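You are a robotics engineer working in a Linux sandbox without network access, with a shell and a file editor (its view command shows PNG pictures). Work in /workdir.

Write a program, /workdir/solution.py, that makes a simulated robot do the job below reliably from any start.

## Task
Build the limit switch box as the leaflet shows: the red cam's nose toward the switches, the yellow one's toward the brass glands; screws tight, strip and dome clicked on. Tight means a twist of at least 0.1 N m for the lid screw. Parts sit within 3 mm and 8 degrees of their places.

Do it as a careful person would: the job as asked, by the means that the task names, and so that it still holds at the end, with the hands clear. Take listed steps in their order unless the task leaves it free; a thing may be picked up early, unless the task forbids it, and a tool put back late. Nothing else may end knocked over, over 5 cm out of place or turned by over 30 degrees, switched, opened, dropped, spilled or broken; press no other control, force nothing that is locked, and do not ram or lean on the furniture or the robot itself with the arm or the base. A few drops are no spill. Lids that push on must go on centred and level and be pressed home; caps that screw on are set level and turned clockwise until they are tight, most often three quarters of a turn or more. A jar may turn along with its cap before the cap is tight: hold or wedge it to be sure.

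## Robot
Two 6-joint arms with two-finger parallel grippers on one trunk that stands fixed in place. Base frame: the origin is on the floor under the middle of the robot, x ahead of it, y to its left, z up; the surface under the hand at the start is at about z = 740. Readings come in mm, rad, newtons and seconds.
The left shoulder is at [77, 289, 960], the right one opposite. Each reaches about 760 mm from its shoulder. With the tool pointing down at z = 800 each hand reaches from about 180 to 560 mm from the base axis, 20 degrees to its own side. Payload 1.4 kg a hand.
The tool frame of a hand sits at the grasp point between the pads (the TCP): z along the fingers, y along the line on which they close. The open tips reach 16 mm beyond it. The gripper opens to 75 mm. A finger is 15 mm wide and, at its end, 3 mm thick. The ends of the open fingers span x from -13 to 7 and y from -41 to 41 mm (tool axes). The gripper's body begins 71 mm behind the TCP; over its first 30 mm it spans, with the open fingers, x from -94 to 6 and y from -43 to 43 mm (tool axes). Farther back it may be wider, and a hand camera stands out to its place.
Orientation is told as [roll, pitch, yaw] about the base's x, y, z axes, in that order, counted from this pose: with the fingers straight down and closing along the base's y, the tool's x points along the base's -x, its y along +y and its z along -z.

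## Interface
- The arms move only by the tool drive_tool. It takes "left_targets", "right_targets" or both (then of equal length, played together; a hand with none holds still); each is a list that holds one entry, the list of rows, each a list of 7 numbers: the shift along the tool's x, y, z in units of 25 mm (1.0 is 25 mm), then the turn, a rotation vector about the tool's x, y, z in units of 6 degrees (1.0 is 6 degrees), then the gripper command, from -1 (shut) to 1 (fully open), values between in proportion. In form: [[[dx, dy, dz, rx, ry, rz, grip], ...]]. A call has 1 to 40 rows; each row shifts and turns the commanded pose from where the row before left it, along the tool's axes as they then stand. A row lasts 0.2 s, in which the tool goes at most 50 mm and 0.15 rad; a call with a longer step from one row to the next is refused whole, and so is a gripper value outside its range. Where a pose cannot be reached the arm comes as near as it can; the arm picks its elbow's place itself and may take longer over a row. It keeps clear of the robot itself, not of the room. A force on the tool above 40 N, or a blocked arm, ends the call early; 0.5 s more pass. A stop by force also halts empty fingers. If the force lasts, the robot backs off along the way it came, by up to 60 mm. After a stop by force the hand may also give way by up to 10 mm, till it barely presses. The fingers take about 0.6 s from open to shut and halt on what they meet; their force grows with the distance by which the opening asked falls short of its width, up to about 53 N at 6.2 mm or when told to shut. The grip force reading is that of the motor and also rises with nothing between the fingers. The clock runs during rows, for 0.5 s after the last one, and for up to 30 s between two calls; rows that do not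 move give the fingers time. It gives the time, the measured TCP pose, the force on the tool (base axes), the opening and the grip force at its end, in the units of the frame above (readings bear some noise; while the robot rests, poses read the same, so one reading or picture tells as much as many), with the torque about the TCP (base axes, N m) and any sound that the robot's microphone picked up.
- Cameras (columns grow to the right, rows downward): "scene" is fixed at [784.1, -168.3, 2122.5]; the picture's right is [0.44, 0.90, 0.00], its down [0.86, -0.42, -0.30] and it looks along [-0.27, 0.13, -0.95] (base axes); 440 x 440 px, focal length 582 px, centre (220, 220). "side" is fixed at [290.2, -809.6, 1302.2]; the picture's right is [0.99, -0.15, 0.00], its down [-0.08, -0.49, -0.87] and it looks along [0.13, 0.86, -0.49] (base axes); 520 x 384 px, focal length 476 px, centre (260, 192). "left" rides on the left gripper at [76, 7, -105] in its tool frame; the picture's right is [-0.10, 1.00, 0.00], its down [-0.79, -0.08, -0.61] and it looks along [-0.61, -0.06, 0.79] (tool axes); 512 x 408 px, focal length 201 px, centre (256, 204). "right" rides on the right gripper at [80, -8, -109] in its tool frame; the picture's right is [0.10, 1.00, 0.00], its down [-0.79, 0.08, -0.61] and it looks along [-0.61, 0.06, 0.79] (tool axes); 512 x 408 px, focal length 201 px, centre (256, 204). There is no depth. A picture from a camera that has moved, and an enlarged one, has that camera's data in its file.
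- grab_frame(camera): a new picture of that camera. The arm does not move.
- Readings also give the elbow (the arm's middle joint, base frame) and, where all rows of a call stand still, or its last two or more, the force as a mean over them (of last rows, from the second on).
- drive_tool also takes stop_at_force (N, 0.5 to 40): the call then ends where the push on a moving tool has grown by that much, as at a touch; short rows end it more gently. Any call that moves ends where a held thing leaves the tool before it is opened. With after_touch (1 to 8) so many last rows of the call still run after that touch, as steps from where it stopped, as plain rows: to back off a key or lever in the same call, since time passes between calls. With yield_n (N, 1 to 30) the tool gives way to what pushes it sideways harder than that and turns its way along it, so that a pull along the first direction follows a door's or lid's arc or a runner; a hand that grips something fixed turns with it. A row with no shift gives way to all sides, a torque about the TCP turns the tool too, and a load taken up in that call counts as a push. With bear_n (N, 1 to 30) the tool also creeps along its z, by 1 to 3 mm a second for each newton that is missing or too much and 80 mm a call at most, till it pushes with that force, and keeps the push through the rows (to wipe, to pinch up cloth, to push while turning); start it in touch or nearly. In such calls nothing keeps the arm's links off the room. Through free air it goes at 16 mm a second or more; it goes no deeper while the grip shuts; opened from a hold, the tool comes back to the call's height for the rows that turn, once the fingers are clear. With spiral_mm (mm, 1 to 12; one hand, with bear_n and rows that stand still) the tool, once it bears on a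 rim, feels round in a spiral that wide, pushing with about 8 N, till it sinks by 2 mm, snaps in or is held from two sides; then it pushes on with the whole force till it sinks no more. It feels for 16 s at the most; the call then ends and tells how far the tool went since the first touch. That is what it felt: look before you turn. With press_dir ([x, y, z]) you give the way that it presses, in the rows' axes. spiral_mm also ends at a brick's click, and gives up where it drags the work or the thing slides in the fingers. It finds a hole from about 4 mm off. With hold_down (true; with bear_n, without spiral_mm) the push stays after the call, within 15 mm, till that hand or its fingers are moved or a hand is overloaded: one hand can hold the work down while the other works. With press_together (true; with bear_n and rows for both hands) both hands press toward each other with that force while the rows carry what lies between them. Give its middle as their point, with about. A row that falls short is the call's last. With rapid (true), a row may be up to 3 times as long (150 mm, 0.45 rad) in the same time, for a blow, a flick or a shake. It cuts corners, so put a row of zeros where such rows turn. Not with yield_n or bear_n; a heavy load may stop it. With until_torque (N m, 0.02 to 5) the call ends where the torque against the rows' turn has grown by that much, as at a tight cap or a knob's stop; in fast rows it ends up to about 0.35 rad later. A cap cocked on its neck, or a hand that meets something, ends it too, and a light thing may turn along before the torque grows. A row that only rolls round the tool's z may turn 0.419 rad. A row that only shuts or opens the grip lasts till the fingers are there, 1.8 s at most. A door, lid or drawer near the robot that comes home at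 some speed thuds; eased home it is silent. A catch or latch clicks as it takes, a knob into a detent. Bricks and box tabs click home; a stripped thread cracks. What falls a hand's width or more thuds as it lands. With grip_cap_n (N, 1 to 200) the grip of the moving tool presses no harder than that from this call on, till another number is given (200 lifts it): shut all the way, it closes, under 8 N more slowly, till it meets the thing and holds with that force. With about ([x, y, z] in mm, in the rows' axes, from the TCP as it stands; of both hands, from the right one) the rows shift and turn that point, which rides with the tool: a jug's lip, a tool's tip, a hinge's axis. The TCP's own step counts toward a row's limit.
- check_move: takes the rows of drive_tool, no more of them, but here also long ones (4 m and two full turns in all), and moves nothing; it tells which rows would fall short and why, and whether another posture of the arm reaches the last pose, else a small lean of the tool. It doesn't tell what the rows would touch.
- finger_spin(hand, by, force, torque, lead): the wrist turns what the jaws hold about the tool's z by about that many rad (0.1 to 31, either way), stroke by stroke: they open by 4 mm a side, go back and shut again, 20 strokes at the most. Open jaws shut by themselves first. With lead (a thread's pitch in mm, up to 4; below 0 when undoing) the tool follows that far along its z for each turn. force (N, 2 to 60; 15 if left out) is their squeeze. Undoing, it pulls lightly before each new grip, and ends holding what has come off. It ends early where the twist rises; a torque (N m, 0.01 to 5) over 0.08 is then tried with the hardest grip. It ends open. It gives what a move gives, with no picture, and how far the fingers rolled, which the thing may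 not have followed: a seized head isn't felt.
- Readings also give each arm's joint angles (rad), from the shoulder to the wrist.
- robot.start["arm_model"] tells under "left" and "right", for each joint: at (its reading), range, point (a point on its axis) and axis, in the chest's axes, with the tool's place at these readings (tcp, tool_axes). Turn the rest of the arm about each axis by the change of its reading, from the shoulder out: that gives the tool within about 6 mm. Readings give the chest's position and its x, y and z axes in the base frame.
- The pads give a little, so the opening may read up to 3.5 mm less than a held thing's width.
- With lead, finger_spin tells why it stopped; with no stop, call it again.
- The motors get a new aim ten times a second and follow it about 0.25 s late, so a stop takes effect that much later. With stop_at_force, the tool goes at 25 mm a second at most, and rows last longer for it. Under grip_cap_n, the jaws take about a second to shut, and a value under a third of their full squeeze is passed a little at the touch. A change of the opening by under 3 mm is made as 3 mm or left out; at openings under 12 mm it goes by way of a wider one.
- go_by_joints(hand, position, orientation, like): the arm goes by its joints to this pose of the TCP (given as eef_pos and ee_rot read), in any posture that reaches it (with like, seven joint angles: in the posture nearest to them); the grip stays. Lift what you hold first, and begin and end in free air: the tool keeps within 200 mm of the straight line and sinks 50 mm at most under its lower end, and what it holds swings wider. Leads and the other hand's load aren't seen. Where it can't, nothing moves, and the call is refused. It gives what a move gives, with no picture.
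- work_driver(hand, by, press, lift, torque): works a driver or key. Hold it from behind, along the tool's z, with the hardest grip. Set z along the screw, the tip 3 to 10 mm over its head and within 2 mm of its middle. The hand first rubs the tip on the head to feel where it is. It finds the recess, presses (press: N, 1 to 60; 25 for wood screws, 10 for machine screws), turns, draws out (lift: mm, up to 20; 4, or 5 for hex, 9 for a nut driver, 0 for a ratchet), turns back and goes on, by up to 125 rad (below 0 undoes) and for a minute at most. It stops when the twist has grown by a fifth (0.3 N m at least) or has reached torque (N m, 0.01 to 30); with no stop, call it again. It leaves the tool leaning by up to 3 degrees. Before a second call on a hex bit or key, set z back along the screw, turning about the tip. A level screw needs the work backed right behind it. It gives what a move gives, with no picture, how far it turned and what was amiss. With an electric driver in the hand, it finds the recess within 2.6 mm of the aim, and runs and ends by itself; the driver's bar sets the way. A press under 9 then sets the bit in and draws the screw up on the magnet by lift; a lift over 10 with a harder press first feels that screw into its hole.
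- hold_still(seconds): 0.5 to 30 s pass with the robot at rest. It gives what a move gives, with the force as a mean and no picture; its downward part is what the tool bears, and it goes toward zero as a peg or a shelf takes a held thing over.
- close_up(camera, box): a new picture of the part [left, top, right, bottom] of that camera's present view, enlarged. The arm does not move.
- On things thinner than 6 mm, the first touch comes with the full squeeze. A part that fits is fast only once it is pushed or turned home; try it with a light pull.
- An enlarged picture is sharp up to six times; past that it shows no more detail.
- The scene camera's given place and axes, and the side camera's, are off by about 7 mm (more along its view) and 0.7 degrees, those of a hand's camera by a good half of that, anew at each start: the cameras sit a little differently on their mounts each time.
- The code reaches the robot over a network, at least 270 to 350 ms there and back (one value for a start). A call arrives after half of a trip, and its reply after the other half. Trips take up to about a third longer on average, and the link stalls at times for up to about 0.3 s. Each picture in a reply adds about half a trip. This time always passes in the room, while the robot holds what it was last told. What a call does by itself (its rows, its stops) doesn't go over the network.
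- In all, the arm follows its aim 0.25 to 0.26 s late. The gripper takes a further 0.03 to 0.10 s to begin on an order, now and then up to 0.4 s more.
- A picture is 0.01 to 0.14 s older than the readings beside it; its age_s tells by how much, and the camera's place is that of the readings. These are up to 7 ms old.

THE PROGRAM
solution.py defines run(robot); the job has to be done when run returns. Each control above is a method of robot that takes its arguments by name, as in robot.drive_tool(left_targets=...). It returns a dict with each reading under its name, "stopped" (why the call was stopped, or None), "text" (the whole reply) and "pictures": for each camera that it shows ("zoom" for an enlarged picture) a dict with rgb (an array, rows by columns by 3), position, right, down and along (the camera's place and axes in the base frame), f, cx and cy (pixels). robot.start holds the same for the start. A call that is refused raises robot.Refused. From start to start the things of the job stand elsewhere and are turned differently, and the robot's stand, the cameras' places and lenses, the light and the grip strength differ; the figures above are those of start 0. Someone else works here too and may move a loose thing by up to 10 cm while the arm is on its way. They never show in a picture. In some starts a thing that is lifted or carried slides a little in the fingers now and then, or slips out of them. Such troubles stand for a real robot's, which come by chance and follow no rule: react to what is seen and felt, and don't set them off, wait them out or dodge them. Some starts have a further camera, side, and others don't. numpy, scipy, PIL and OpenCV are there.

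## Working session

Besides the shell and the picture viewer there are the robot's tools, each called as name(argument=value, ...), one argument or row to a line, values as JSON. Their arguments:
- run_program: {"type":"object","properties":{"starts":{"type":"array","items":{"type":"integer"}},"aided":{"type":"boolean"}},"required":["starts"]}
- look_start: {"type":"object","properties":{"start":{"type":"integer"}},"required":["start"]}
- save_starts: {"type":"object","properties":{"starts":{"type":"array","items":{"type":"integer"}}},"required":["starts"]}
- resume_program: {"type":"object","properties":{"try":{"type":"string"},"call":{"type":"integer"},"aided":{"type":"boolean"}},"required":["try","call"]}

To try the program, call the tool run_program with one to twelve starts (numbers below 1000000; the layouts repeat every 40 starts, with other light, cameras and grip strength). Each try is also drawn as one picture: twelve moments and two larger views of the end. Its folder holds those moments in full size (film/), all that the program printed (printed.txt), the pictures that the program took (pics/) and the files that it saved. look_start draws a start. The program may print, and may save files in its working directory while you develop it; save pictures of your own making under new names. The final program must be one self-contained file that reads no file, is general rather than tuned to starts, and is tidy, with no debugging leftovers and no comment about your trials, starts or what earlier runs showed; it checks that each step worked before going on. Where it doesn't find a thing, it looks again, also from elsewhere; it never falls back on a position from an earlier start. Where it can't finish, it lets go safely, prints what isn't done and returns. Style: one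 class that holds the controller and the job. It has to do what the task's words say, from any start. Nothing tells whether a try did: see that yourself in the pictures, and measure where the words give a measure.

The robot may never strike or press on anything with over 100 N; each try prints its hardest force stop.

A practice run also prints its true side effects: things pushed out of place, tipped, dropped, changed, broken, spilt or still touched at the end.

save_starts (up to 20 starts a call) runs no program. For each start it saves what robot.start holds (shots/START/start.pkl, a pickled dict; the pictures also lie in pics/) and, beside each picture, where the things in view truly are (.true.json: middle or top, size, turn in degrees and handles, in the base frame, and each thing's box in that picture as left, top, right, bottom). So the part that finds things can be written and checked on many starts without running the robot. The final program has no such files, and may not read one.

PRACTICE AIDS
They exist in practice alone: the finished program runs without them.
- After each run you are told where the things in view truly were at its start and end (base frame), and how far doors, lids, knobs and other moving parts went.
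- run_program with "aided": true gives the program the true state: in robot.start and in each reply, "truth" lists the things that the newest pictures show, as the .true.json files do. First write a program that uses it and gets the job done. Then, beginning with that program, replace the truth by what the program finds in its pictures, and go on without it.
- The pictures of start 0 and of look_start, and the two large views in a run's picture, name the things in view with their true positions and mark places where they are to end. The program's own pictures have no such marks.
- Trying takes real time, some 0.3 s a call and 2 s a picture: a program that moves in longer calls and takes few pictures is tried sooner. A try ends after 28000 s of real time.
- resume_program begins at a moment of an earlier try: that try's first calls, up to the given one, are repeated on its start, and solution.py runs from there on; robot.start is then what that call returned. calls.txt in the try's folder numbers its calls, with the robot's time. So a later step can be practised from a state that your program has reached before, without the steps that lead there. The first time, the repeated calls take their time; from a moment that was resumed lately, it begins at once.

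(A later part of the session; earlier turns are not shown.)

```bash
cd /workdir; cat src/f_robot.py src/g_sight.py
```

```text
class Assembler:
    """Builds the limit switch box with both arms, guided by the cameras on the hands."""

    def __init__(self, robot):
        self.robot, self.now = robot, robot.start
        chest, pictures = np.array(robot.start['chest position']), robot.start['pictures']
        self.arms = {hand: arm_geometry(robot.start['arm_model'][hand], chest) for hand in HANDS}
        self.lens = {hand: make_view(pictures[hand], camera_pose(pictures[hand])) for hand in HANDS}
        self.tints = {hand: table_tint(self.lens[hand]) for hand in HANDS}
        self.stated_mount = {hand: inverse(self.read(hand)) @ self.lens[hand]['camera'] for hand in HANDS}
        self.mount = dict(self.stated_mount)    # each camera's pose in the frame of its fingers
        self.aim = {hand: self.joints(hand) for hand in HANDS}  # where the joints are meant to be
        self.lead = dict.fromkeys(HANDS, np.zeros(6))           # how far beyond that the motors were told to go
        self.trim = dict.fromkeys(HANDS, np.zeros(6))           # the part of it that makes up for friction
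        self.opening = dict.fromkeys(HANDS, WIDE)
        self.things = {}                        # by name: kind, pose X, and whether it is part of the box yet
        self.load = None                        # what is carried: its hand, name, pose G in the hand and more
        self.unseen = ANYTHING                  # room that may hold things not yet found
        self.sightings = []                     # of the base, to learn the arms' errors from
        self.parked = set()
        self.tried = set()                      # parts that a hand has gone for
        self.heard = ''                         # the replies to the last move
        self.dice = np.random.default_rng(0)

    # ------------------------------------------------------------ moving

    def read(self, hand):
        """The tool's pose as the motors read it."""
        roll, pitch, yaw = np.degrees(self.now[f'{hand}_ee_rot'])
        return pose(rot_z(yaw) @ rot_y(pitch) @ rot_x(roll) @ DOWN, self.now[f'{hand}_eef_pos'])

    def joints(self, hand):
        return backward(self.arms[hand], self.read(hand))[0]

    def tool(self, hand):
        """Where the tool truly is."""
        return true_pose(self.arms[hand], self.read(hand))

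    def width(self, hand):
        return self.now[f'{hand}_grip_width']

    def held(self, hand):
        return self.load if self.load and self.load['hand'] == hand else None

    def drive(self, hand, q, press=0.0, **options):
        """Drives through rows of motor angles, bearing the load and pressing down by so many N."""
        arm, load = self.arms[hand], self.held(hand)
        leads = self.trim[hand] + ((KINDS[load['kind']]['weight'] if load else 0) - press) * wind_up(arm, q)
        ramp = np.linspace(self.lead[hand], leads[0], int(np.abs(leads[0] - self.lead[hand]).max() / 0.015 + 1.7))
        path = forward(arm, np.vstack([self.aim[hand] + ramp, q + leads]))[0]
        rows = [np.round([*(step[:3, 3] / 25), *(np.degrees(rotvec(step)) / 6), self.opening[hand] / 37.5 - 1], 5).tolist()
                for step in inverse(path[:-1]) @ path[1:]]
        self.parked.discard(hand)
        self.heard = ''
        for first in range(0, len(rows), 40):
            self.now = self.robot.drive_tool(**{f'{hand}_targets': [rows[first:first + 40]]}, **options)
            self.heard += self.now['text']
            cut_short = self.now['stopped'] or 'out of reach' in self.now['text']
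            if cut_short:
                break
        self.aim[hand] = self.joints(hand) if cut_short else q[-1]
        self.lead[hand] = leads[-1] * (not self.now['stopped'])
        if load:
            self.things[load['name']]['X'] = self.tool(hand) @ load['G']
            self.move_box(self.things['base']['X'])
            if self.width(hand) < 0.4 * load['width'] or 'left the tool' in self.heard:
                self.load = None
                raise RuntimeError(f"the {load['name']} slipped out of the fingers")
        if cut_short:
            raise RuntimeError(f'the {hand} arm was stopped on its way')

    def glide(self, hand, goal, pace=10.0, sway=0.0, calm=0):
        """Moves the aim in a straight line, by pace mm a row and circling by sway mm.

        In calm rows more the circling dies away, which leaves each joint in the middle of its play.
        """
        arm = self.arms[hand]
        here = true_pose(arm, forward(arm, self.aim[hand])[0])
        step = gap(here, goal)
        count = int(size(step, 200) / pace) + 1
        path = np.array([nudged(here, step * min((k + 1) / count, 1)) for k in range(count + calm + 1)])
        self.drive(hand, motor_joints(arm, shifted(path, circling(np.r_[np.full(count, sway), 2 * 0.85 ** np.arange(calm), 0])))[0])

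    def reach(self, hand, goal, within=1.5, pace=10.0):
        """Glides through free air, and comes to rest at the goal."""
        for _ in range(3):
            self.glide(hand, goal, pace, calm=9)
            miss = size(gap(self.tool(hand), goal), 40)
            self.trim[hand] = np.clip(self.trim[hand] + 0.8 * (self.aim[hand] - self.joints(hand)), -0.02, 0.02)
            if miss < within:
                return
        if miss > within + 3:
            raise RuntimeError(f'the {hand} hand did not get where it should')

    def set_grip(self, hand, opening, **options):
        self.opening[hand] = min(opening, WIDE)
        self.stand_still(hand, 2, **options)

    def stand_still(self, hand, count, **options):
        self.drive(hand, np.tile(self.aim[hand], (count, 1)), **options)

    def press(self, hand, force):
        """Pushes straight down with this force, from where the tool stands."""
        q = self.joints(hand)
        self.aim[hand], self.lead[hand], self.trim[hand] = q, self.lead[hand] + self.aim[hand] - q, np.zeros(6)
        self.stand_still(hand, 3, press=force)

    def rub(self, hand, middle, radius):
        """Presses lightly, and spirals out from this pose of the tool and back."""
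        path = shifted(np.tile(middle, (20, 1, 1)), circling(np.interp(range(20), [0, 3, 8, 18, 19], [1, 1, radius, 0.8, 0])))
        self.drive(hand, motor_joints(self.arms[hand], path)[0], press=2.0)

    def obstacles(self, but=()):
        if self.load:
            but = [*but, *(self.fitted() if self.load['name'] == 'base' else [self.load['name']])]
        return [(thing['X'], KINDS[thing['kind']]['blocks']) for name, thing in self.things.items() if name not in but]

    def arm_balls(self, hand, q, own):
        X, links = link_balls(self.arms[hand], q + joint_errors(self.arms[hand], q))
        return np.concatenate([carried(X, own), links], -2)

    def room(self, hand, q, own=None, but=(), alone=True):
        """The arm's clearance at rows of motor angles.

        With own, the hand's balls for work among the things, only what has been seen counts.
        """
        fixed = TRUNK
        if own is None:
            own, fixed = hand_balls(self.width(hand)), np.vstack([TRUNK, self.unseen])
            if self.held(hand):
                own = np.vstack([carried(self.load['G'], filling(KINDS[self.load['kind']]['blocks'])), own])
        balls = self.arm_balls(hand, q, own)
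        large = balls[:, len(own) - len(GRIPPER):]
        room = np.minimum(clearance(balls, [(np.eye(4), fixed), *self.obstacles(but)]),
                          between(large[:, :16], large[:, -10:-3]) + 15)
        if not alone:
            other = HANDS[hand == 'left']
            room = np.minimum(room, between(large, self.arm_balls(other, self.joints(other), hand_balls(WIDE)[-30:])))
        return room

    def route(self, hand, goal):
        """Motor angles that lead clear of everything to the goal, close together; or None."""
        arm, ends = self.arms[hand], np.array([self.aim[hand], goal])
        places, rooms = forward(arm, ends)[0][:, :3, 3], self.room(hand, ends, alone=False)

        def length(step):
            return np.linalg.norm(step * [500, 500, 400, 250, 200, 130], axis=-1)

        def line(a, b, pitch):
            return np.linspace(a, b, int(length(b - a) / pitch) + 2)

        def spare(q):
            away = np.linalg.norm(forward(arm, q)[0][:, None, :3, 3] - places, axis=-1)
            return self.room(hand, q, alone=False) - np.minimum((rooms - 2 + 0.2 * away).min(1), MARGIN)

        raised = np.array([motor_joints(arm, shifted(true_pose(arm, forward(arm, end)[0]), lift * UP))[0]
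                           for lift in (30, 70, 120, 180) for end in ends])
        back = np.vstack([ends + lean * np.array([0, -1, 0.2, 0.8, 0, 0]) for lean in (0.15, 0.35, 0.6)])
        for strays in (0, 40, 150):
            lifted = np.vstack([raised, back])
            share = self.dice.uniform(0, 1, (strays, 1))
            a, b = lifted[self.dice.integers(len(lifted), size=(2, strays))]
            nodes = np.vstack([lifted, a + share * (b - a) + self.dice.normal(0, 0.2, (strays, 6))])
            nodes = np.clip(nodes, arm['limits'][:, 0] + 0.06, arm['limits'][:, 1] - 0.06)
            nodes = nodes[(nodes[:, 2] > arm['bend'] + 0.35) & (spare(nodes) > 0)]
            way = shortest_way(np.vstack([ends, nodes]), length, lambda a, b: spare(line(a, b, 14)).min() > 0)
            if way is not None:
                return np.vstack([line(a, b, 7)[:-1] for a, b in zip(way, way[1:])] + [goal])
        return None

    def travel(self, hand, goal):
        """Goes to these motor angles, the slower the nearer to things. Tells whether there was a way."""
        self.park(HANDS[hand == 'left'])
        return self.follow(hand, self.route(hand, goal))

    def go_to(self, hand, goal, alone=True):
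        """Goes to this pose of the tool. Unless it is to work alone, the other arm stays where it is."""
        q, slack = motor_joints(self.arms[hand], goal)
        if slack < -0.03 or not (self.travel(hand, q) if alone else self.follow(hand, self.route(hand, q))):
            raise RuntimeError(f'the {hand} arm found no way')

    def follow(self, hand, way):
        if way is None:
            return False
        X = forward(self.arms[hand], way)[0]
        steps = np.array([gap(a, b) for a, b in zip(X, X[1:])])
        pace = np.clip(self.room(hand, way[1:]), 10, 36)
        rows = np.cumsum(np.r_[0, np.maximum(np.linalg.norm(steps[:, :3], axis=1),
                                             np.linalg.norm(steps[:, 3:], axis=1) * 280) / pace + 1e-6])
        marks = np.linspace(0, rows[-1], int(rows[-1]) + 2)[1:]
        self.trim[hand] = np.zeros(6)
        self.drive(hand, np.array([np.interp(marks, rows, angles) for angles in way.T]).T)
        return True

    def park(self, hand):
        """Takes an idle arm out to its own side."""
        if hand not in self.parked:
            goal = PARKED * [1 if hand == 'left' else -1, 1, 1, 1, 1, 1]
            if not self.follow(hand, self.route(hand, goal)):
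                raise RuntimeError(f'no way to park the {hand} arm')
            self.parked.add(hand)

    # ------------------------------------------------------------ looking

    def look(self, hand, point, radius):
        """An enlarged picture of what lies within radius of the point."""
        lens = dict(self.lens[hand], camera=self.tool(hand) @ self.mount[hand])
        across = swing(UP, point - lens['camera'][:3, 3])
        pixels = project(lens, point + np.c_[ring(radius, n=8), np.zeros(8)] @ across.T)
        frame = np.array(lens['rgb'].shape[1::-1])
        half = frame / 2 * np.clip((np.ptp(pixels, axis=0) / frame).max(), 1 / 6, 1)
        middle = np.clip((pixels.min(0) + pixels.max(0)) / 2, half, frame - half)
        box = [int(round(edge)) for edge in np.r_[middle - half, middle + half]]
        picture = self.robot.close_up(camera=hand, box=box)['pictures']['zoom']
        read = camera_pose(picture) @ inverse(self.stated_mount[hand])
        tool = true_pose(self.arms[hand], read)
        blockers = np.vstack([fingers_at(round(self.width(hand)))['faces'], prism(rect(52, 60, -44), -100, -62)['faces']])
        view = make_view(picture, tool @ self.mount[hand])
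        view['tint'][:2] = self.tints[hand]
        return dict(view, blockers=apply(tool, blockers), hand=hand, read=read, tool=tool)

    def vantage(self, hands, point, span, wish, but=()):
        """Takes a hand's camera to where it sees the point from span mm away, and tells which hand.

        wish gives a cost to rows of viewing directions and motor angles.
        """
        options = []
        for hand in hands:
            arm, count = self.arms[hand], 700
            outward = np.arctan2(*(point - arm['root'])[1::-1])
            pitch, lean, roll, aside, ahead, far = self.dice.uniform(-1, 1, (6, count))
            R = (axis_turns(2, outward) @ axis_turns(1, pitch - 0.2) @ axis_turns(0, 0.7 * lean)
                 @ axis_turns(2, 1.9 * roll) @ DOWN)
            along = (R @ unit(np.c_[-0.2 + 0.06 * ahead, 0.25 * aside, np.ones(count)])[..., None])[..., 0]
            eyes = point - along * span * (1 + 0.15 * far[:, None])
            q, slack = motor_joints(arm, pose(R, eyes - R @ self.mount[hand][:3, 3]))
            cost = wish(along, q) + 0.1 * np.linalg.norm(q - self.joints(hand), axis=1) + 0.4 * (hand in self.parked)
            best = [k for k in np.argsort(cost) if slack[k] > 0.06][:160]
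            if best:
                sight = np.linspace(eyes[best], point - 15 * along[best], 16, axis=1)
                sight = np.concatenate([sight, np.broadcast_to(np.linspace(10, 5, 16)[:, None], (len(best), 16, 1))], -1)
                free = (self.room(hand, q[best]) > MARGIN) & (
                    clearance(sight, [(np.eye(4), TRUNK), *self.obstacles(but)], 0) > 0)
                options += [(cost[k], hand, q[k]) for k in np.array(best)[free]]
        for _, hand, q in sorted(options, key=lambda option: option[0])[:5]:
            if self.travel(hand, q):
                return hand
        return None

    def facing(self, view, but=()):
        """The view with the known things in it as blockers."""
        eye, faces = view['camera'][:3, 3], [view['blockers']]
        middle, corner = rays(view, [np.array(view['rgb'].shape[1::-1]) / 2, (0, 0)])
        for other, thing in self.things.items():
            low, high = bounds(KINDS[thing['kind']]['blocks'])
            toward = apply(thing['X'], (low + high) / 2) - eye
            extent = np.degrees(np.linalg.norm(high - low) / 2 / np.linalg.norm(toward))
            if other not in but and angle(toward, middle) < angle(corner, middle) + extent:
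                faces.append(apply(thing['X'], model_of(thing['kind'])['faces']))
        return dict(view, blockers=np.vstack(faces))

    # ------------------------------------------------------------ getting to know the arms

    def measure_fingers(self, hand):
        """Finds how the camera sits on the hand, from pictures of the open fingers before the table."""
        views, side = [], 1 if hand == 'left' else -1
        for turn in (0.5, -0.1, -0.6):
            self.travel(hand, np.array([side * turn, 0.15, 1.45, 1.45, 0, -side * turn]))
            view = self.look(hand, apply(self.tool(hand), [-10, 0, 0]), 55)
            views.append(dict(moved_view(view, inverse(view['tool'])), blockers=np.zeros((0, 4, 3))))
        fingers, ray = fingers_at(round(self.width(hand))), -unit(self.mount[hand][:3, 3])
        middle = fingers['point'].mean(0)
        guesses = [pose(at=apply(X, middle) - middle) for depth in range(-20, 21, 5)
                   for X in search(fingers, [pose(at=depth * ray)], views[0], 20, 1)]
        X, score, _ = best_fit(fingers, guesses, views, 5, prior=(np.eye(4), firmness(12, 0.33)))
        self.note('fingers', hand, score, gap(np.eye(4), X))
        if score > 0.4:
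            self.mount[hand] = inverse(X) @ self.mount[hand]
        return score > 0.4

    def sight_base(self, hand, span, stations):
        """Looks at the base from a posture unlike the earlier ones, and fits the arms' errors anew."""
        def wish(along, q):
            novelty = np.min([np.linalg.norm((q - earlier) * [2, 2, 2, 1, 1, 0.6], axis=1) for earlier in stations], 0)
            return 4 * np.maximum(along[:, 2] + 0.7, 0) - np.minimum(novelty, 2)

        base, model = self.things['base'], model_of('base')
        middle = apply(base['X'], 50 * UP)
        if not self.vantage([hand], middle, span, wish, ['base']):
            return False
        reach = 110 if len(stations) < 3 else 45
        stations.append(self.joints(hand))
        view = self.facing(self.look(hand, middle, 90 + reach), ['base'])
        guesses = search(model, [base['X'] @ pose(rot_z(turn)) for turn in (-10, 0, 10)], view, reach, 3)
        if not guesses:
            return False
        X = best_fit(model, guesses, [view], 10, 0.8, hops=3)[0]
        view = self.facing(self.look(hand, apply(X, 50 * UP), 95), ['base'])
        half_turn = pose(rot_z(180))
        fits = [best_fit(model, [X @ turn], [view], 4, 0.35, hops=4) for turn in (np.eye(4), half_turn)]
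        X, score = max((fits[0][0], fits[0][1]), (fits[1][0] @ half_turn, fits[1][1]), key=lambda fit: fit[1])
        self.note('sight', hand, fits[0][1], fits[1][1], gap(base['X'], X))
        if score < 0.4:
            return False
        base['lead'] += fits[0][1] - fits[1][1]
        self.sightings.append((hand, view['read'], inverse(view['tool']) @ X))
        base['X'], misses = calibrate(self.arms, self.sightings, base['X'])
        self.note('misses', np.abs(misses).mean(0), np.abs(misses).max(0))
        return True

    def learn_arms(self, span, count, stations):
        for hand in HANDS[::-1]:
            seen = sum(self.sight_base(hand, span, stations[hand]) for _ in range(count))
            if seen < count - 1 and sum(self.sight_base(hand, span, stations[hand]) for _ in range(count)) + seen < count - 1:
                raise LookupError(f'the {hand} camera lost sight of the base')
```

```bash
cd /workdir; cat src/h_survey.py src/i_plan.py
```

```text
    # ------------------------------------------------------------ finding the things

    def taken(self, places, margin=0, but=PLATES):
        """Which of the places lie within a known thing."""
        return clearance(np.c_[places, np.full(len(places), margin)][:, None], self.obstacles(but), 0) < 0

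    def scan(self, places, span, radius, slope=-1.0):
        """Pictures of the table round each of the places, as cells: view, centre and reach."""
        cells = []
        for place in np.array(places, float):
            hand = self.vantage(HANDS if abs(place[1]) < 200 else [HANDS[int(place[1] < 0)]], place, span,
                                lambda along, q: 3 * np.abs(along[:, 2] - slope), list(self.things))
            if hand:
                cells.append((self.look(hand, place, radius), place, 0.85 * radius))
        return cells

    def scan_table(self, shift=0):
        rows = [[(x + shift / 2, y + shift, TABLE + 8) for x in (255, 435, 615)[::1 - 2 * (k % 2)]]
                for k, y in enumerate(range(540, -541, -180))]
        return self.scan(sum(rows, []), 370, 125)

    def candidates(self, kind_, cells, tries):
        """Likely poses of a kind of thing in these cells, best first."""
        radius, found = model_of(kind_)['radius'], []
        places = [(heat, place, view) for view, centre, reach in cells for heat, place in leads(kind_, view, centre, reach)]
        for heat, place, view in sorted(places, key=lambda lead: -lead[0]):
            if len(found) < tries and not self.taken([place - 4 * UP], 6)[0] and all(
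                    np.linalg.norm(place - earlier) > 0.5 * radius for *_, earlier in found):
                view = self.facing(view)
                if in_sight(view, place[None] + 8 * UP)[0]:
                    evidence, X = recognise(kind_, view, place, 0.7 * radius)
                    found.append((evidence + heat, X, place))
        found.sort(key=lambda fit: -fit[0])
        self.note('candidates', kind_, [(round(float(e), 2), p[:2].round()) for e, X, p in found[:5]])
        return [X for merit, X, _ in found if merit > 0.3]

    def inspect(self, name):
        """Looks closely at a thing from two sides, and fits its pose. Tells whether it is what it seemed."""
        thing, views, ways = self.things[name], [], []
        kind_, model = thing['kind'], model_of(thing['kind'])
        telling = KINDS[kind_]['telling']

        def wish(along, q):
            cost = 4 * np.abs(along[:, 2] + 0.78)
            if ways:
                return cost + 5 * np.maximum(along @ ways[0] - 0.45, 0)
            return cost + (0 if telling is None else 3 * np.abs(np.abs(along @ thing['X'][:3, :3] @ telling) - 0.7))

        for _ in range(2):
            middle = apply(thing['X'], model['middle'])
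            hand = self.vantage(HANDS, middle, 215 + 1.2 * model['radius'], wish, [name])
            if not hand:
                return False
            views.append(self.facing(self.look(hand, middle, 1.2 * model['radius'] + 18), [name]))
            ways.append(unit(middle - views[-1]['camera'][:3, 3]))
        quality, thing['X'], thing['firm'] = identify(kind_, thing['X'], views)
        self.note('inspect', name, quality, apply(thing['X'], model['middle']), heading(thing['X']), angle(thing['X'][:3, 2], UP))
        middle = apply(thing['X'], model['middle'])
        return quality > KINDS[kind_]['least'] and not self.taken([middle], but=[name, *PLATES])[0]

    def find(self, name, cells):
        """Tries the likely places of a part in these cells. Tells whether it was found."""
        kind_ = STEPS[name]['kind']
        self.things.pop(name, None)
        likely = self.candidates(kind_, cells, 8)
        for X in likely[:3] + likely[:1]:
            self.things[name] = dict(kind=kind_, X=X)
            if self.inspect(name):
                return True
            del self.things[name]
        return False

    def seek(self, name, near=None):
        """Searches anew for a part: round where it was last, then all over the table."""
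        self.things.pop(name, None)
        around = [] if near is None else [[(*near[:2], TABLE + 8)], np.c_[ring(130, *near[:2], 5), np.full(5, TABLE + 8)]]
        if not (any(self.find(name, self.scan(places, 370, 150)) for places in around)
                or any(self.find(name, self.scan_table(shift)) for shift in (0, 70))):
            raise LookupError(f'the {name} was not found')

    def find_large(self, kind_, cells):
        for X in self.candidates(kind_, cells, 4)[:1]:
            quality = max(judge(kind_, X, [view])[0] for view, *_ in cells)
            self.note('large', kind_, quality, X[:3, 3], heading(X))
            if quality > 0.6:
                self.things[kind_] = dict(kind=kind_, X=X, lead=0.0)
                return True
        return False

    def find_flat(self, kind_, cells):
        score, X = sweep(kind_, [view for view, *_ in cells], lambda places: self.taken(places, but=()))
        self.note('flat', kind_, score, X[:3, 3], heading(X))
        if score > 0.25:
            self.things[kind_] = dict(kind=kind_, X=X)
        return score > 0.25

    def survey(self):
        """Learns the errors of cameras and arms, and where everything stands."""
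        for hand in HANDS:
            self.park(hand)
        for hand in HANDS:
            if not any(self.measure_fingers(hand) for _ in range(3)):
                raise LookupError(f'the {hand} camera does not show its fingers')
        if not any(self.find_large('base', self.scan([(x, y + shift, 790) for y in (-130, 130)], 400, 240))
                   for x, shift in ((450, 0), (380, 60), (500, -200), (500, 200))):
            raise LookupError('the base was not found')
        stations = {hand: [PARKED] for hand in HANDS}
        self.learn_arms(380, 4, stations)
        cells = []
        for slope in (-0.6, -0.7, -0.5):
            cells += self.scan([(660, y, 860) for y in (330, 80, -200)], 430, 300, slope)
            if (STOOD in self.things or self.find_large(STOOD, cells)) & (
                    'leaflet' in self.things or self.find_flat('leaflet', cells)):
                break
        else:
            raise LookupError('the driver or the leaflet was not found')
        self.unseen = LOW_THINGS
        self.learn_arms(260, 3, stations)
        if self.things['base']['lead'] < 0:
            self.things['base']['X'] = self.things['base']['X'] @ pose(rot_z(180))
        if not any(self.inspect(STOOD) for _ in range(3)):
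            raise LookupError('the driver was not found')
        X = self.things.pop(STOOD)['X']
        self.things.update(stand=dict(kind='stand', X=X), driver=dict(kind='driver', X=X @ IN_STAND, firm=firmness(3, 2)))
        cells = self.scan_table()
        for plate in PLATES:
            self.find_flat(plate, cells)
        for name in sorted(STEPS, key=lambda name: -model_of(STEPS[name]['kind'])['radius']):
            self.find(name, cells)
        for name in STEPS:
            if name not in self.things:
                self.seek(name)

    # ------------------------------------------------------------ planning a grip

    def trouble(self, hand, tools, openings, rises, but):
        """What it costs to work at each tool pose, coming down from the rises above it: infinite if it cannot be done."""
        room, slack = np.full(len(tools), FAR), np.where(tools[:, 2, 2] < -0.4, 1.0, 0.0)
        openings = np.broadcast_to(np.round(openings), len(tools))
        for rise in rises:
            left = np.flatnonzero((room > 0.7) & (slack > 0.05))
            q, spare = motor_joints(self.arms[hand], shifted(tools[left], rise * way_out(tools[left])))
            slack[left] = np.minimum(slack[left], spare)
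            for opening in set(openings[left]):
                these = (openings[left] == opening) & (spare > 0.05)
                if these.any():
                    gaps = self.room(hand, q[these], hand_balls(opening), but)
                    room[left[these]] = np.minimum(room[left[these]], gaps)
        cost = 1.5 * np.maximum(1 - room / 7, 0) ** 2 + 25 * np.maximum(0.3 - slack, 0) ** 2
        return np.where((room > 0.7) & (slack > 0.05), cost + 2 * (1 + tools[:, 2, 2]), np.inf)

    def pick_costs(self, hand, name, X, index):
        """For these holds of a part at X: the cost of picking it up, and its twin pose that allows this."""
        kind_ = self.things[name]['kind']
        tools, widths, costs = (column[index] for column in holds(kind_))
        twins = X @ KINDS[kind_]['twins']
        cost = self.trouble(hand, (twins[:, None] @ tools).reshape(-1, 4, 4), np.tile(np.minimum(widths + 11, WIDE), len(twins)),
                            (0, HOVER, 10, 30), [name]).reshape(len(twins), -1)
        return cost.min(0) + costs, twins[cost.argmin(0)]

    def seat_costs(self, hand, name, tools, widths):
        """For these holds of a part: the cost of bringing it to its seat, and the twin seat that allows this."""
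        step, box = STEPS[name], self.things['base']['X']
        seats = step['seat'] @ KINDS[step['kind']]['twins']
        at = (box @ seats[:, None] @ tools).reshape(-1, 4, 4)
        level = np.abs(at[:, 2, 1]) < 0.1
        cost = np.full(len(at), np.inf)
        cost[level] = self.trouble(hand, at[level], np.tile(widths + 7, len(seats))[level],
                                   (0, step['clear'] + 30, 8, 20, 40), [name])
        eye_level = at[:, 2, :3] @ unit(self.mount[hand][:3, 3] - 12 * UP)
        cost = (cost + 8 * step['click'] * (1 + at[:, 2, 2]) + 10 * np.maximum(0.65 - eye_level, 0) ** 2).reshape(len(seats), -1)
        return cost.min(0), seats[cost.argmin(0)]

    def plan_lean(self, hand, name, G):
        """A cost, and the lean in the fingers with which a screw goes best to its seat, give or take 5 degrees."""
        leans = np.arange(-20, 21, 5)
        costs = self.seat_costs(hand, name, inverse(leant(G, leans)), np.full(len(leans), 10))[0]
        costs = (costs[:-2] + costs[1:-1] + costs[2:]) / 3
        return costs.min(), leans[1 + costs.argmin()]

    def settled(self, name):
        """A part's pose, raised or lowered till it rests on the table or a plate."""
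        X = self.things[name]['X']
        points = apply(X, model_of(self.things[name]['kind'])['point'])
        plates = [(self.things[plate]['X'], KINDS[plate]['blocks']) for plate in PLATES if plate in self.things]
        shifts = np.arange(-8, 8, 0.25)
        room = clearance(np.c_[points, np.zeros(len(points))] + shifts[:, None, None] * [0, 0, 1, 0], plates)
        return shifted(X, shifts[np.argmax(room > 0.4)] * UP) if room[0] < 0.4 < room[-1] else X

    def plan(self, name):
        """The best next move of a part: straight to its seat, or to a spot where it can be taken better."""
        X, options = self.settled(name), []
        tools, widths, costs = holds(STEPS[name]['kind'])
        picks = {hand: self.pick_costs(hand, name, X, slice(None)) for hand in HANDS}
        seats = {hand: self.seat_costs(hand, name, tools, widths) for hand in HANDS}
        for hand, (cost, _) in seats.items() if name in SCREWS else ():
            swings = (np.abs(leaning(inverse(tools))) < 80) & (widths > 10)
            cost[swings] = np.minimum(cost[swings], 0.5 + self.plan_lean(hand, name, pose(rot_x(180), (HEAD + 11) * UP))[0])

        def option(hand, k, cost, **goal):
            return dict(cost=cost, hand=hand, tool=tools[k], width=widths[k], twin=inverse(X) @ picks[hand][1][k], **goal)

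        def cheapest(cost):
            index = np.argsort(cost + self.dice.uniform(0, 1.5, len(cost)))[:60]
            return index[np.isfinite(cost[index])]

        for hand in HANDS:
            cost = picks[hand][0] + seats[hand][0]
            options.append(option(hand, cost.argmin(), cost.min(), seat=seats[hand][1][cost.argmin()]))
        takes = {hand: cheapest(picks[hand][0]) for hand in HANDS}
        gives = {hand: cheapest(seats[hand][0] + costs) for hand in HANDS}
        for put, lying, cost in self.stopovers(name):
            least = min(option['cost'] for option in options)
            onward = np.inf if least > REGRIP + cost else -1
            for hand, index in gives.items():
                if len(index) and onward > 0:
                    onward = min(onward, (self.pick_costs(hand, name, lying, index)[0] + seats[hand][0][index]).min())
            onward = min(onward, 30 + 10 * (1 - abs(lying[2, :3] @ KINDS[STEPS[name]['kind']]['rests'][0][2])))
            for hand, index in takes.items():
                if len(index) and 0 < onward < least - REGRIP - cost:
                    put_cost, poses = self.pick_costs(hand, name, put, index)
                    total = 0.5 * (picks[hand][0][index] + put_cost) + onward + REGRIP + cost
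                    options.append(option(hand, index[total.argmin()], total.min(), put=poses[total.argmin()]))
        best = min(options, key=lambda option: option['cost'])
        if not np.isfinite(best['cost']):
            raise RuntimeError(f'no grip reaches the {name}')
        return best

    def stopovers(self, name):
        """Poses on free spots at which a part could be let go: each with how it will then lie, and a cost."""
        kind_ = STEPS[name]['kind']
        radius = model_of(kind_)['radius']
        grid = np.array([(x, y, TABLE + 4) for x in range(290, 480, 15) for y in range(-400, 401, 15)], float)
        spot = np.array([(x, y, 0, 0) for x in range(-99, 100, 9) for y in range(-99, 100, 9) if np.hypot(x, y) < radius + 12], float)
        rims = grid[:, None] + np.c_[ring(radius + 10, n=8), np.zeros(8)]
        on_plate = self.taken(rims.reshape(-1, 3), but=[other for other in self.things if other not in PLATES]).reshape(-1, 8)
        grid[:, 2] = TABLE + 8 * on_plate.all(1)
        free = clearance(np.c_[grid + 3 * UP, 0 * grid[:, 0]][:, None] + spot, self.obstacles([name]), 0) > 0
        free &= ~self.taken(grid + 4 * UP, radius + 22, [name, *PLATES])
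        merit = np.where(free, self.dice.uniform(0, 20, len(grid)) - 0.3 * np.abs(grid[:, 0] - 360), -np.inf)
        spots = []
        for y in (0, 170, -170, 0, 330, -330):
            best = np.argmax(merit - 0.5 * np.abs(grid[:, 1] - y))
            if np.isfinite(merit[best]):
                spots.append(grid[best])
            merit[np.linalg.norm(grid - grid[best], axis=1) < 60] = -np.inf
        usual, *others = KINDS[kind_]['rests']
        ways = [(usual, usual, 0)]
        if abs(self.things[name]['X'][2, :3] @ usual[2]) < 0.8:
            ways += [(lean @ usual, usual, 3) for turn in (22, -22) for lean in (rot_x(turn), rot_y(turn))]
        ways += [(rest, rest, 5) for rest in others] + ([(self.things[name]['X'][:3, :3], usual, 15)] if self.load else [])
        for (R, rest, cost), spot, turn in itertools.product(ways, spots, range(0, 360, 45)):
            spin = rot_z(turn + self.dice.uniform(0, 45))
            yield *(shifted(resting(kind_, spin @ way, spot), (spot[2] - TABLE + 0.5) * UP) for way in (R, rest)), cost

    def plan_aside(self):
        """Where the load can be let go as it is held, if need be from a little above the table."""
        hand, name = self.load['hand'], self.load['name']
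        puts, costs = zip(*[(shifted(put, drop * UP) @ twin, cost + drop) for put, _, cost in self.stopovers(name)
                            for twin in KINDS[self.load['kind']]['twins'] for drop in (0, 5, 12)])
        costs = costs + self.trouble(hand, np.array(puts) @ inverse(self.load['G']), self.load['width'] + 9, (0, HOVER), [name])
        if np.isinf(costs.min()):
            raise RuntimeError(f'there is no spot to put the {name} down')
        return puts[costs.argmin()]

    def plan_site(self):
        """A move of the base to where both arms can work on it, slanting and clear of the parts; None if it stands well."""
        X = self.things['base']['X']
        x, y, turn = np.array([(*X[:2, 3], heading(X)), *itertools.product(
            range(290, 481, 10), range(-170, 211, 10), (10, 25, 40, 190, 205, 220))]).T
        sites = pose(axis_turns(2, np.radians(turn)), np.c_[x, y, np.full(len(x), TABLE)])
        foot = np.array([(a, b, 4, 0) for a in range(-70, 71, 20) for b in (-42, 0, 42)], float)
        level = clearance(carried(sites, foot), self.obstacles(self.fitted()), 0) > 8
        room = clearance(carried(sites, filling(np.array([block(88, 50, 0, 32)]))), self.obstacles([*self.fitted(), *PLATES]), 0)
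        costs = ((x - 350) / 70) ** 2 + ((y - 50) / 130) ** 2 + (((turn + 65) % 180 - 90) / 20) ** 2 + 3 * (1 - room / FAR) ** 2
        better = np.flatnonzero(level & (room > 10) & (costs < costs[0] - 1.5))
        better, best = better[np.argsort(costs[better])], dict(cost=np.inf)
        tools, widths, _ = holds('base')
        for hand in HANDS if len(better) else ():
            picks = self.pick_costs(hand, 'base', X, slice(None))[0]
            index = np.flatnonzero(picks < picks.min() + 4)
            for k in better[np.unique((len(better) * np.linspace(0, 0.999, 40) ** 2).astype(int))] if len(index) else ():
                total = costs[k] + 0.3 * (picks[index] + self.pick_costs(hand, 'base', sites[k], index)[0])
                if total.min() < best['cost']:
                    best = dict(cost=total.min(), hand=hand, tool=tools[index[total.argmin()]], width=widths[0],
                                twin=np.eye(4), put=sites[k])
        self.note('SITE', costs[0], best['cost'], X[:2, 3], heading(X), best.get('put', X)[:2, 3], heading(best.get('put', X)))
        return best if 'put' in best else None
```

```bash
cd /workdir; cat src/j_handle.py
```

```text
    # ------------------------------------------------------------ picking up and letting go

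    def watch(self, hand, name, reach):
        """Takes a new look at a part that lies on the table."""
        thing = self.things[name]
        model = model_of(thing['kind'])
        view = self.facing(self.look(hand, apply(thing['X'], model['middle']), model['radius'] + reach + 4), [name])
        X, _, firm = track(model, thing['X'], loosened(thing['firm'], 0.2 * reach, 0.1 * reach), view, reach)
        quality = judge(thing['kind'], X, [view])[0]
        self.note('watch', name, quality, np.degrees(np.linalg.norm(gap(thing['X'], X)[3:])), gap(thing['X'], X)[:3])
        if quality < KINDS[thing['kind']]['least'] - 0.12:
            raise RuntimeError(f'the {name} is not where it was')
        thing.update(X=X, firm=firm)

    def pick(self, name, plan):
        hand, thing = plan['hand'], self.things[name]
        thing['X'] = thing['X'] @ plan['twin']

        def short_by(rise):
            return drawn_back(thing['X'] @ plan['tool'], rise, name)

        self.go_to(hand, short_by(HOVER))
        self.set_grip(hand, WIDE if name == 'driver' else plan['width'] + 11)
        self.watch(hand, name, 12)
        for rise in (30, 9):
            self.reach(hand, short_by(rise), 3)
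            self.watch(hand, name, 4)
        self.glide(hand, short_by(0), 3, calm=7)
        self.set_grip(hand, plan['width'] - PINCH if name in SCREWS else 0, grip_cap_n=KINDS[thing['kind']]['squeeze'])
        self.note('grip', name, self.width(hand), plan['width'], self.now[f'{hand}_grip_force'], gap(self.tool(hand), short_by(0))[:3])
        if not -4.5 < self.width(hand) - plan['width'] < 2:
            raise RuntimeError(f'the fingers missed the {name}')
        G, tool = inverse(plan['tool']), self.tool(hand)
        self.load = dict(hand=hand, name=name, kind=thing['kind'], home=thing['X'], host='base',
                         G=G, taken=G, slid=False, width=self.width(hand))
        gently, in_all = (70, 86) if name == 'driver' else (14, HOVER)
        self.glide(hand, shifted(tool, gently * UP), 4)
        self.glide(hand, shifted(tool, in_all * UP), 15)
        self.note('sag', gap(shifted(tool, in_all * UP), self.tool(hand)) * [1, 1, 1, 57, 57, 57], self.now[f'{hand}_ft_force'])
        self.watch_load()
        if not self.load['seen']:
            self.put_down(self.load['home'])
            raise RuntimeError(f'the {name} is not seen in the fingers')

    def watch_load(self):
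        """Sees how the load sits in the fingers: as it was taken, or else as it has slid. Returns the views."""
        hand, name, kind_ = (self.load[key] for key in ('hand', 'name', 'kind'))
        model = model_of(kind_)
        spots = [(90 * UP, 80), (5 * UP, 24)] if name == 'driver' else [(model['middle'], model['radius'] + 12)]
        views = [self.look(hand, apply(self.things[name]['X'], point), radius) for point, radius in spots]
        seen, tool = [self.facing(view, [name]) for view in views], views[0]['tool']
        sunk = kind_ in ('screw', 'driver') and not in_sight(seen[-1], apply(self.things[name]['X'], [2 * UP]))[0]
        if kind_ == 'screw' and not sunk:
            self.load['taken'] = swung_screw(self.load['taken'], seen[0])
        taken = tool @ self.load['taken']
        grasp = tool[:3, :3], apply(tool, 10 * UP) - taken[:3, 3]
        held = best_fit(model, [taken], seen, 2, model['fine'], (taken, firmness([1, 0.5, 1], [1.2, 3, 1.2], *grasp)), 2)[0]
        swung = [tool @ pose(rot_y(turn), 10 * UP) @ pose(at=-10 * UP) @ self.load['taken']
                 for turn in np.arange(-4, 5) * min(6, 250 / model['radius'])]
        slid = best_fit(model, [held, *search(model, swung, seen[0], 9 + 0.07 * model['radius'], 2)], seen,
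                        min(0.2 * model['radius'], 6), model['fine'], (taken, firmness([5, 0.7, 5], [2, 12, 2], *grasp)), 3)[0]
        quality, other = (judge(kind_, X, seen)[0] for X in (held, slid))
        self.note('load', name, quality, other, gap(self.load['taken'], inverse(tool) @ held) * [1, 1, 1, 57, 57, 57])
        if not sunk and other > max(quality + 0.07 * (model['radius'] < SMALL), KINDS[kind_]['least'] - 0.1):
            self.note('SLID', gap(self.load['taken'], inverse(tool) @ slid) * [1, 1, 1, 57, 57, 57])
            quality, held = other, slid
            self.load.update(taken=inverse(tool) @ slid, slid=self.load['slid'] or size(gap(taken, slid), 30) > 2.5)
        self.load['seen'] = quality > KINDS[kind_]['least'] - 0.2
        if self.load['seen']:
            self.load['G'], self.things[name]['X'] = inverse(tool) @ held, held
        return views

    def let_go(self, rise):
        """Opens the fingers a little, and draws them back from the load."""
        hand, name, self.load = self.load['hand'], self.load['name'], None
        self.set_grip(hand, WIDE if name == 'driver' else self.width(hand) + 8)
        tool = self.tool(hand)
        self.glide(hand, drawn_back(tool, 14, name), 4)
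        self.glide(hand, drawn_back(tool, rise, name), 15)

    def put_down(self, put):
        """Sets the load down at this pose."""
        hand = self.load['hand']
        self.go_to(hand, shifted(put @ inverse(self.load['G']), HOVER * UP))
        self.watch_load()
        tool = put @ inverse(self.load['G'])
        self.reach(hand, shifted(tool, 8 * UP))
        for height in range(5, -12, -3):
            self.glide(hand, shifted(tool, height * UP), 1, 1.2)
            self.note('lower', height, self.tool(hand)[2, 3] - tool[2, 3], self.now[f'{hand}_ft_force'])
            if self.tool(hand)[2, 3] - tool[2, 3] - height > 3:
                break
        self.glide(hand, shifted(self.tool(hand), -UP))
        self.let_go(HOVER)

    # ------------------------------------------------------------ fitting a part

    def fitted(self):
        return ['base', *(name for name, thing in self.things.items() if 'seat' in thing)]

    def move_box(self, X):
        self.things['base']['X'] = X
        for name in self.fitted()[1:]:
            self.things[name]['X'] = X @ self.things[name]['seat']

    def box(self):
        """The model of the box as far as it is built."""
        names = [name for name in self.fitted()[1:] if name not in INSIDE or 'lid' not in self.fitted()]
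        return box_model(tuple((self.things[name]['kind'], *self.things[name]['seat'].ravel()) for name in names))

    def watch_box(self, hand, reach, *more):
        """Takes a new look at the box. Tells whether it is within reach of where it was, for all that the camera shows."""
        before, model = self.things['base']['X'], self.box()
        views = [self.facing(view, self.fitted()) for view in (self.look(hand, apply(before, 55 * UP), 92 + reach), *more)]
        if len(visible_edges(model, before, views[0], 5000)[0]) < 100:
            return True
        prior = before, firmness(0.4 * reach, 0.15 * reach, about=55 * UP)
        X, score, H = best_fit(model, [before], views, reach, 0.25, prior, 3 if reach > 4 else 0)
        self.note('box', score, gap(before, X) * [1, 1, 1, 57, 57, 57], np.sqrt(np.diag(np.linalg.inv(H + prior[1])))[:3])
        if score > BOX_FITS:
            self.move_box(X)
        return score > BOX_FITS or reach < 12 and self.watch_box(hand, 12, *more)

    def find_box(self):
        """Looks for the box anew from high above, round where it was. Returns the hand that has found it."""
        before, model = self.things['base']['X'], self.box()
        for _ in range(5):
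            middle, wanted = apply(before, 50 * UP), unit([*self.dice.normal(0, 0.4, 2), -1])
            hand = self.vantage(HANDS, middle, 300, lambda along, q: -3 * along @ wanted, list(self.things))
            if hand:
                view = self.look(hand, middle, 210)
                guesses = search(model, [before @ pose(rot_z(turn)) for turn in range(-50, 51, 10)], view, 120, 3)
                self.move_box(best_fit(model, [before, *guesses], [view], 10, 0.8, hops=3)[0])
                if self.watch_box(hand, 12):
                    return hand
                self.move_box(before)
        raise LookupError('the box was lost from sight')

    def offset(self, seat, reach=3):
        """Looks how far the load is from its seat: a shift and a turn, in the axes of what it goes into."""
        hand, name, host = (self.load[key] for key in ('hand', 'name', 'host'))
        views = self.watch_load()
        if host == 'base' and not self.watch_box(hand, reach, *views):
            raise RuntimeError('the box is not where it was')
        off = gap(seat, inverse(self.things[host]['X']) @ self.things[name]['X'])
        self.note('OFFSET', off * [1, 1, 1, 57, 57, 57], self.now[f"{hand}_ft_force"])
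        return off

    def over(self, seat, height):
        """The tool's pose at which the load is this high above its seat."""
        return self.things[self.load['host']]['X'] @ shifted(seat, height * UP) @ inverse(self.load['G'])

    def line_up(self, seat, height):
        for _ in range(3):
            self.reach(self.load['hand'], self.over(seat, height), 2)
            off = self.offset(seat)
            if np.hypot(*off[:2]) < 0.9 and np.linalg.norm(off[3:]) < np.radians(1.2):
                break

    def engage(self, seat, entry):
        """Lines the load up over the mouth of its guides and works it in. Returns its height over the seat."""
        hand, name = self.load['hand'], self.load['name']
        for radius in (1.8, 2.4, 3.2):
            self.line_up(seat, entry + 4)
            if self.load['slid'] and np.isinf(self.trouble(hand, self.over(seat, 1)[None], self.load['width'] + 7, [0], [name])[0]):
                raise RuntimeError(f'the {name} has slid too far in the fingers')
            aside = np.zeros(3)
            for _ in range(3):
                self.glide(hand, self.over(shifted(seat, aside), entry - 1), 1, 1)
                self.rub(hand, self.over(shifted(seat, aside), entry - 1), radius)
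                off = self.offset(seat)
                if off[2] < entry - 1.8:
                    return off[2]
                aside -= 0.8 * np.clip(off[:3] - [0, 0, entry - 0.5], -2, 2)
        raise RuntimeError(f'the {name} did not find its guides')

    def insert(self, seat, step):
        """Brings the load over its seat and down its guides."""
        hand, jams = self.load['hand'], 0
        self.go_to(hand, self.over(seat, step['clear'] + 30))
        self.offset(seat, 8)
        self.reach(hand, self.over(seat, step['clear'] + 10), 3)
        self.offset(seat)
        height = self.engage(seat, step['entry'])
        while height > 1.2:
            self.glide(hand, self.over(seat, max(height - 18, -3)), 1.6, 1.2 + 0.5 * jams)
            before, height = height, self.offset(seat)[2]
            if height > before - 1:
                if height < (6 if step['click'] else 4 if self.load['name'] in SCREWS else 2.2):
                    break
                jams += 1
                self.glide(hand, self.over(seat, height + 3), 3)
                if jams > 3:
                    raise RuntimeError(f"the {self.load['name']} did not go down")
        if step['click']:
            self.press_home(seat)

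    def press_home(self, seat):
        """Presses ever harder till the load clicks, then tries it with a light pull."""
        hand = self.load['hand']
        for force in (9, 15, 21, 27, 33):
            self.press(hand, force)
            self.note('press', force, self.now[f'{hand}_ft_force'])
            if 'heard:' in self.heard:
                break
        self.press(hand, 1)
        self.offset(seat)
        self.press(hand, -3)
        if self.offset(seat)[2] > 2:
            raise RuntimeError(f"the {self.load['name']} did not click home")

    def swing_screw(self, lean):
        """Strokes the held screw against the lid's boss, which swings it in the fingers to this lean."""
        hand, side = self.load['hand'], np.sign(lean - leaning(self.load['G']))
        first, last = -side * leaning(self.load['G']), -side * lean
        hold = pose(rot_z(90 - 90 * side) @ DOWN) @ pose(at=-apply(self.load['G'], HEAD * UP))
        frames = pose(axis_turns(2, np.radians(np.arange(0, 360, 15))))
        frame = frames[self.trouble(hand, self.things['base']['X'] @ frames @ shifted(hold, (40, 0, 112)), 11, (0, 50), SCREWS).argmin()]

        def at(slant, outward, upward=0):
            radius, height = (np.interp(slant, SWING[:, 0], SWING[:, column]) for column in (1, 2))
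            return self.things['base']['X'] @ frame @ shifted(hold, (radius + outward, 0, height + upward))

        self.go_to(hand, at(first, 7, 50))
        if not self.watch_box(hand, 8):
            raise RuntimeError('the box is not where it was')
        self.reach(hand, at(first, 7, 6), 2)
        self.watch_box(hand, 4)
        self.glide(hand, at(first, 4), 3)
        for slant in np.arange(first, max(last, 25), -15):
            self.glide(hand, at(slant, -6), 2)
        push = 2
        for _ in range(5):
            self.glide(hand, at(last, -push), 1.5)
            short = side * apply(inverse(self.tool(hand)), at(last, 0)[:3, 3])[0]
            self.note('push', push, short, apply(inverse(self.things['base']['X'] @ frame) @ self.tool(hand) @ self.load['G'], HEAD * UP), self.now[f'{hand}_ft_force'])
            if short < 0.6:
                break
            push += min(short + 0.5, 4)
        self.glide(hand, at(last, 8), 4)
        self.glide(hand, at(last, 8, 40))
        self.watch_load()
        self.note('UPEND', lean, leaning(self.load['G']), apply(self.load['G'], HEAD * UP))

    def confirm(self, hand, name, seat):
        """Looks whether a part sits in its seat. If so it is part of the box from now on."""
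        kind_, believed = STEPS[name]['kind'], self.things.pop(name, None)
        model = model_of(kind_)
        self.things[name] = dict(kind=kind_, X=self.things['base']['X'] @ seat)
        view = self.look(hand, apply(self.things[name]['X'], model['middle']), model['radius'] + 12)
        self.watch_box(hand, 6, view)
        X, seen = self.things['base']['X'] @ seat, [self.facing(view, [name])]
        Y = best_fit(model, [X], seen, 3, model['fine'], (X, firmness(1.5, 3)), 2)[0]
        quality = judge(kind_, Y, seen)[0]
        self.note('CONFIRM', name, quality, gap(X, Y) * [1, 1, 1, 57, 57, 57])
        if quality > KINDS[kind_]['least'] + 0.1 and size(gap(X, Y), 20) < 3:
            self.things[name].update(X=X, seat=seat)
            return True
        del self.things[name]
        if believed:
            self.things[name] = believed
        return False
```

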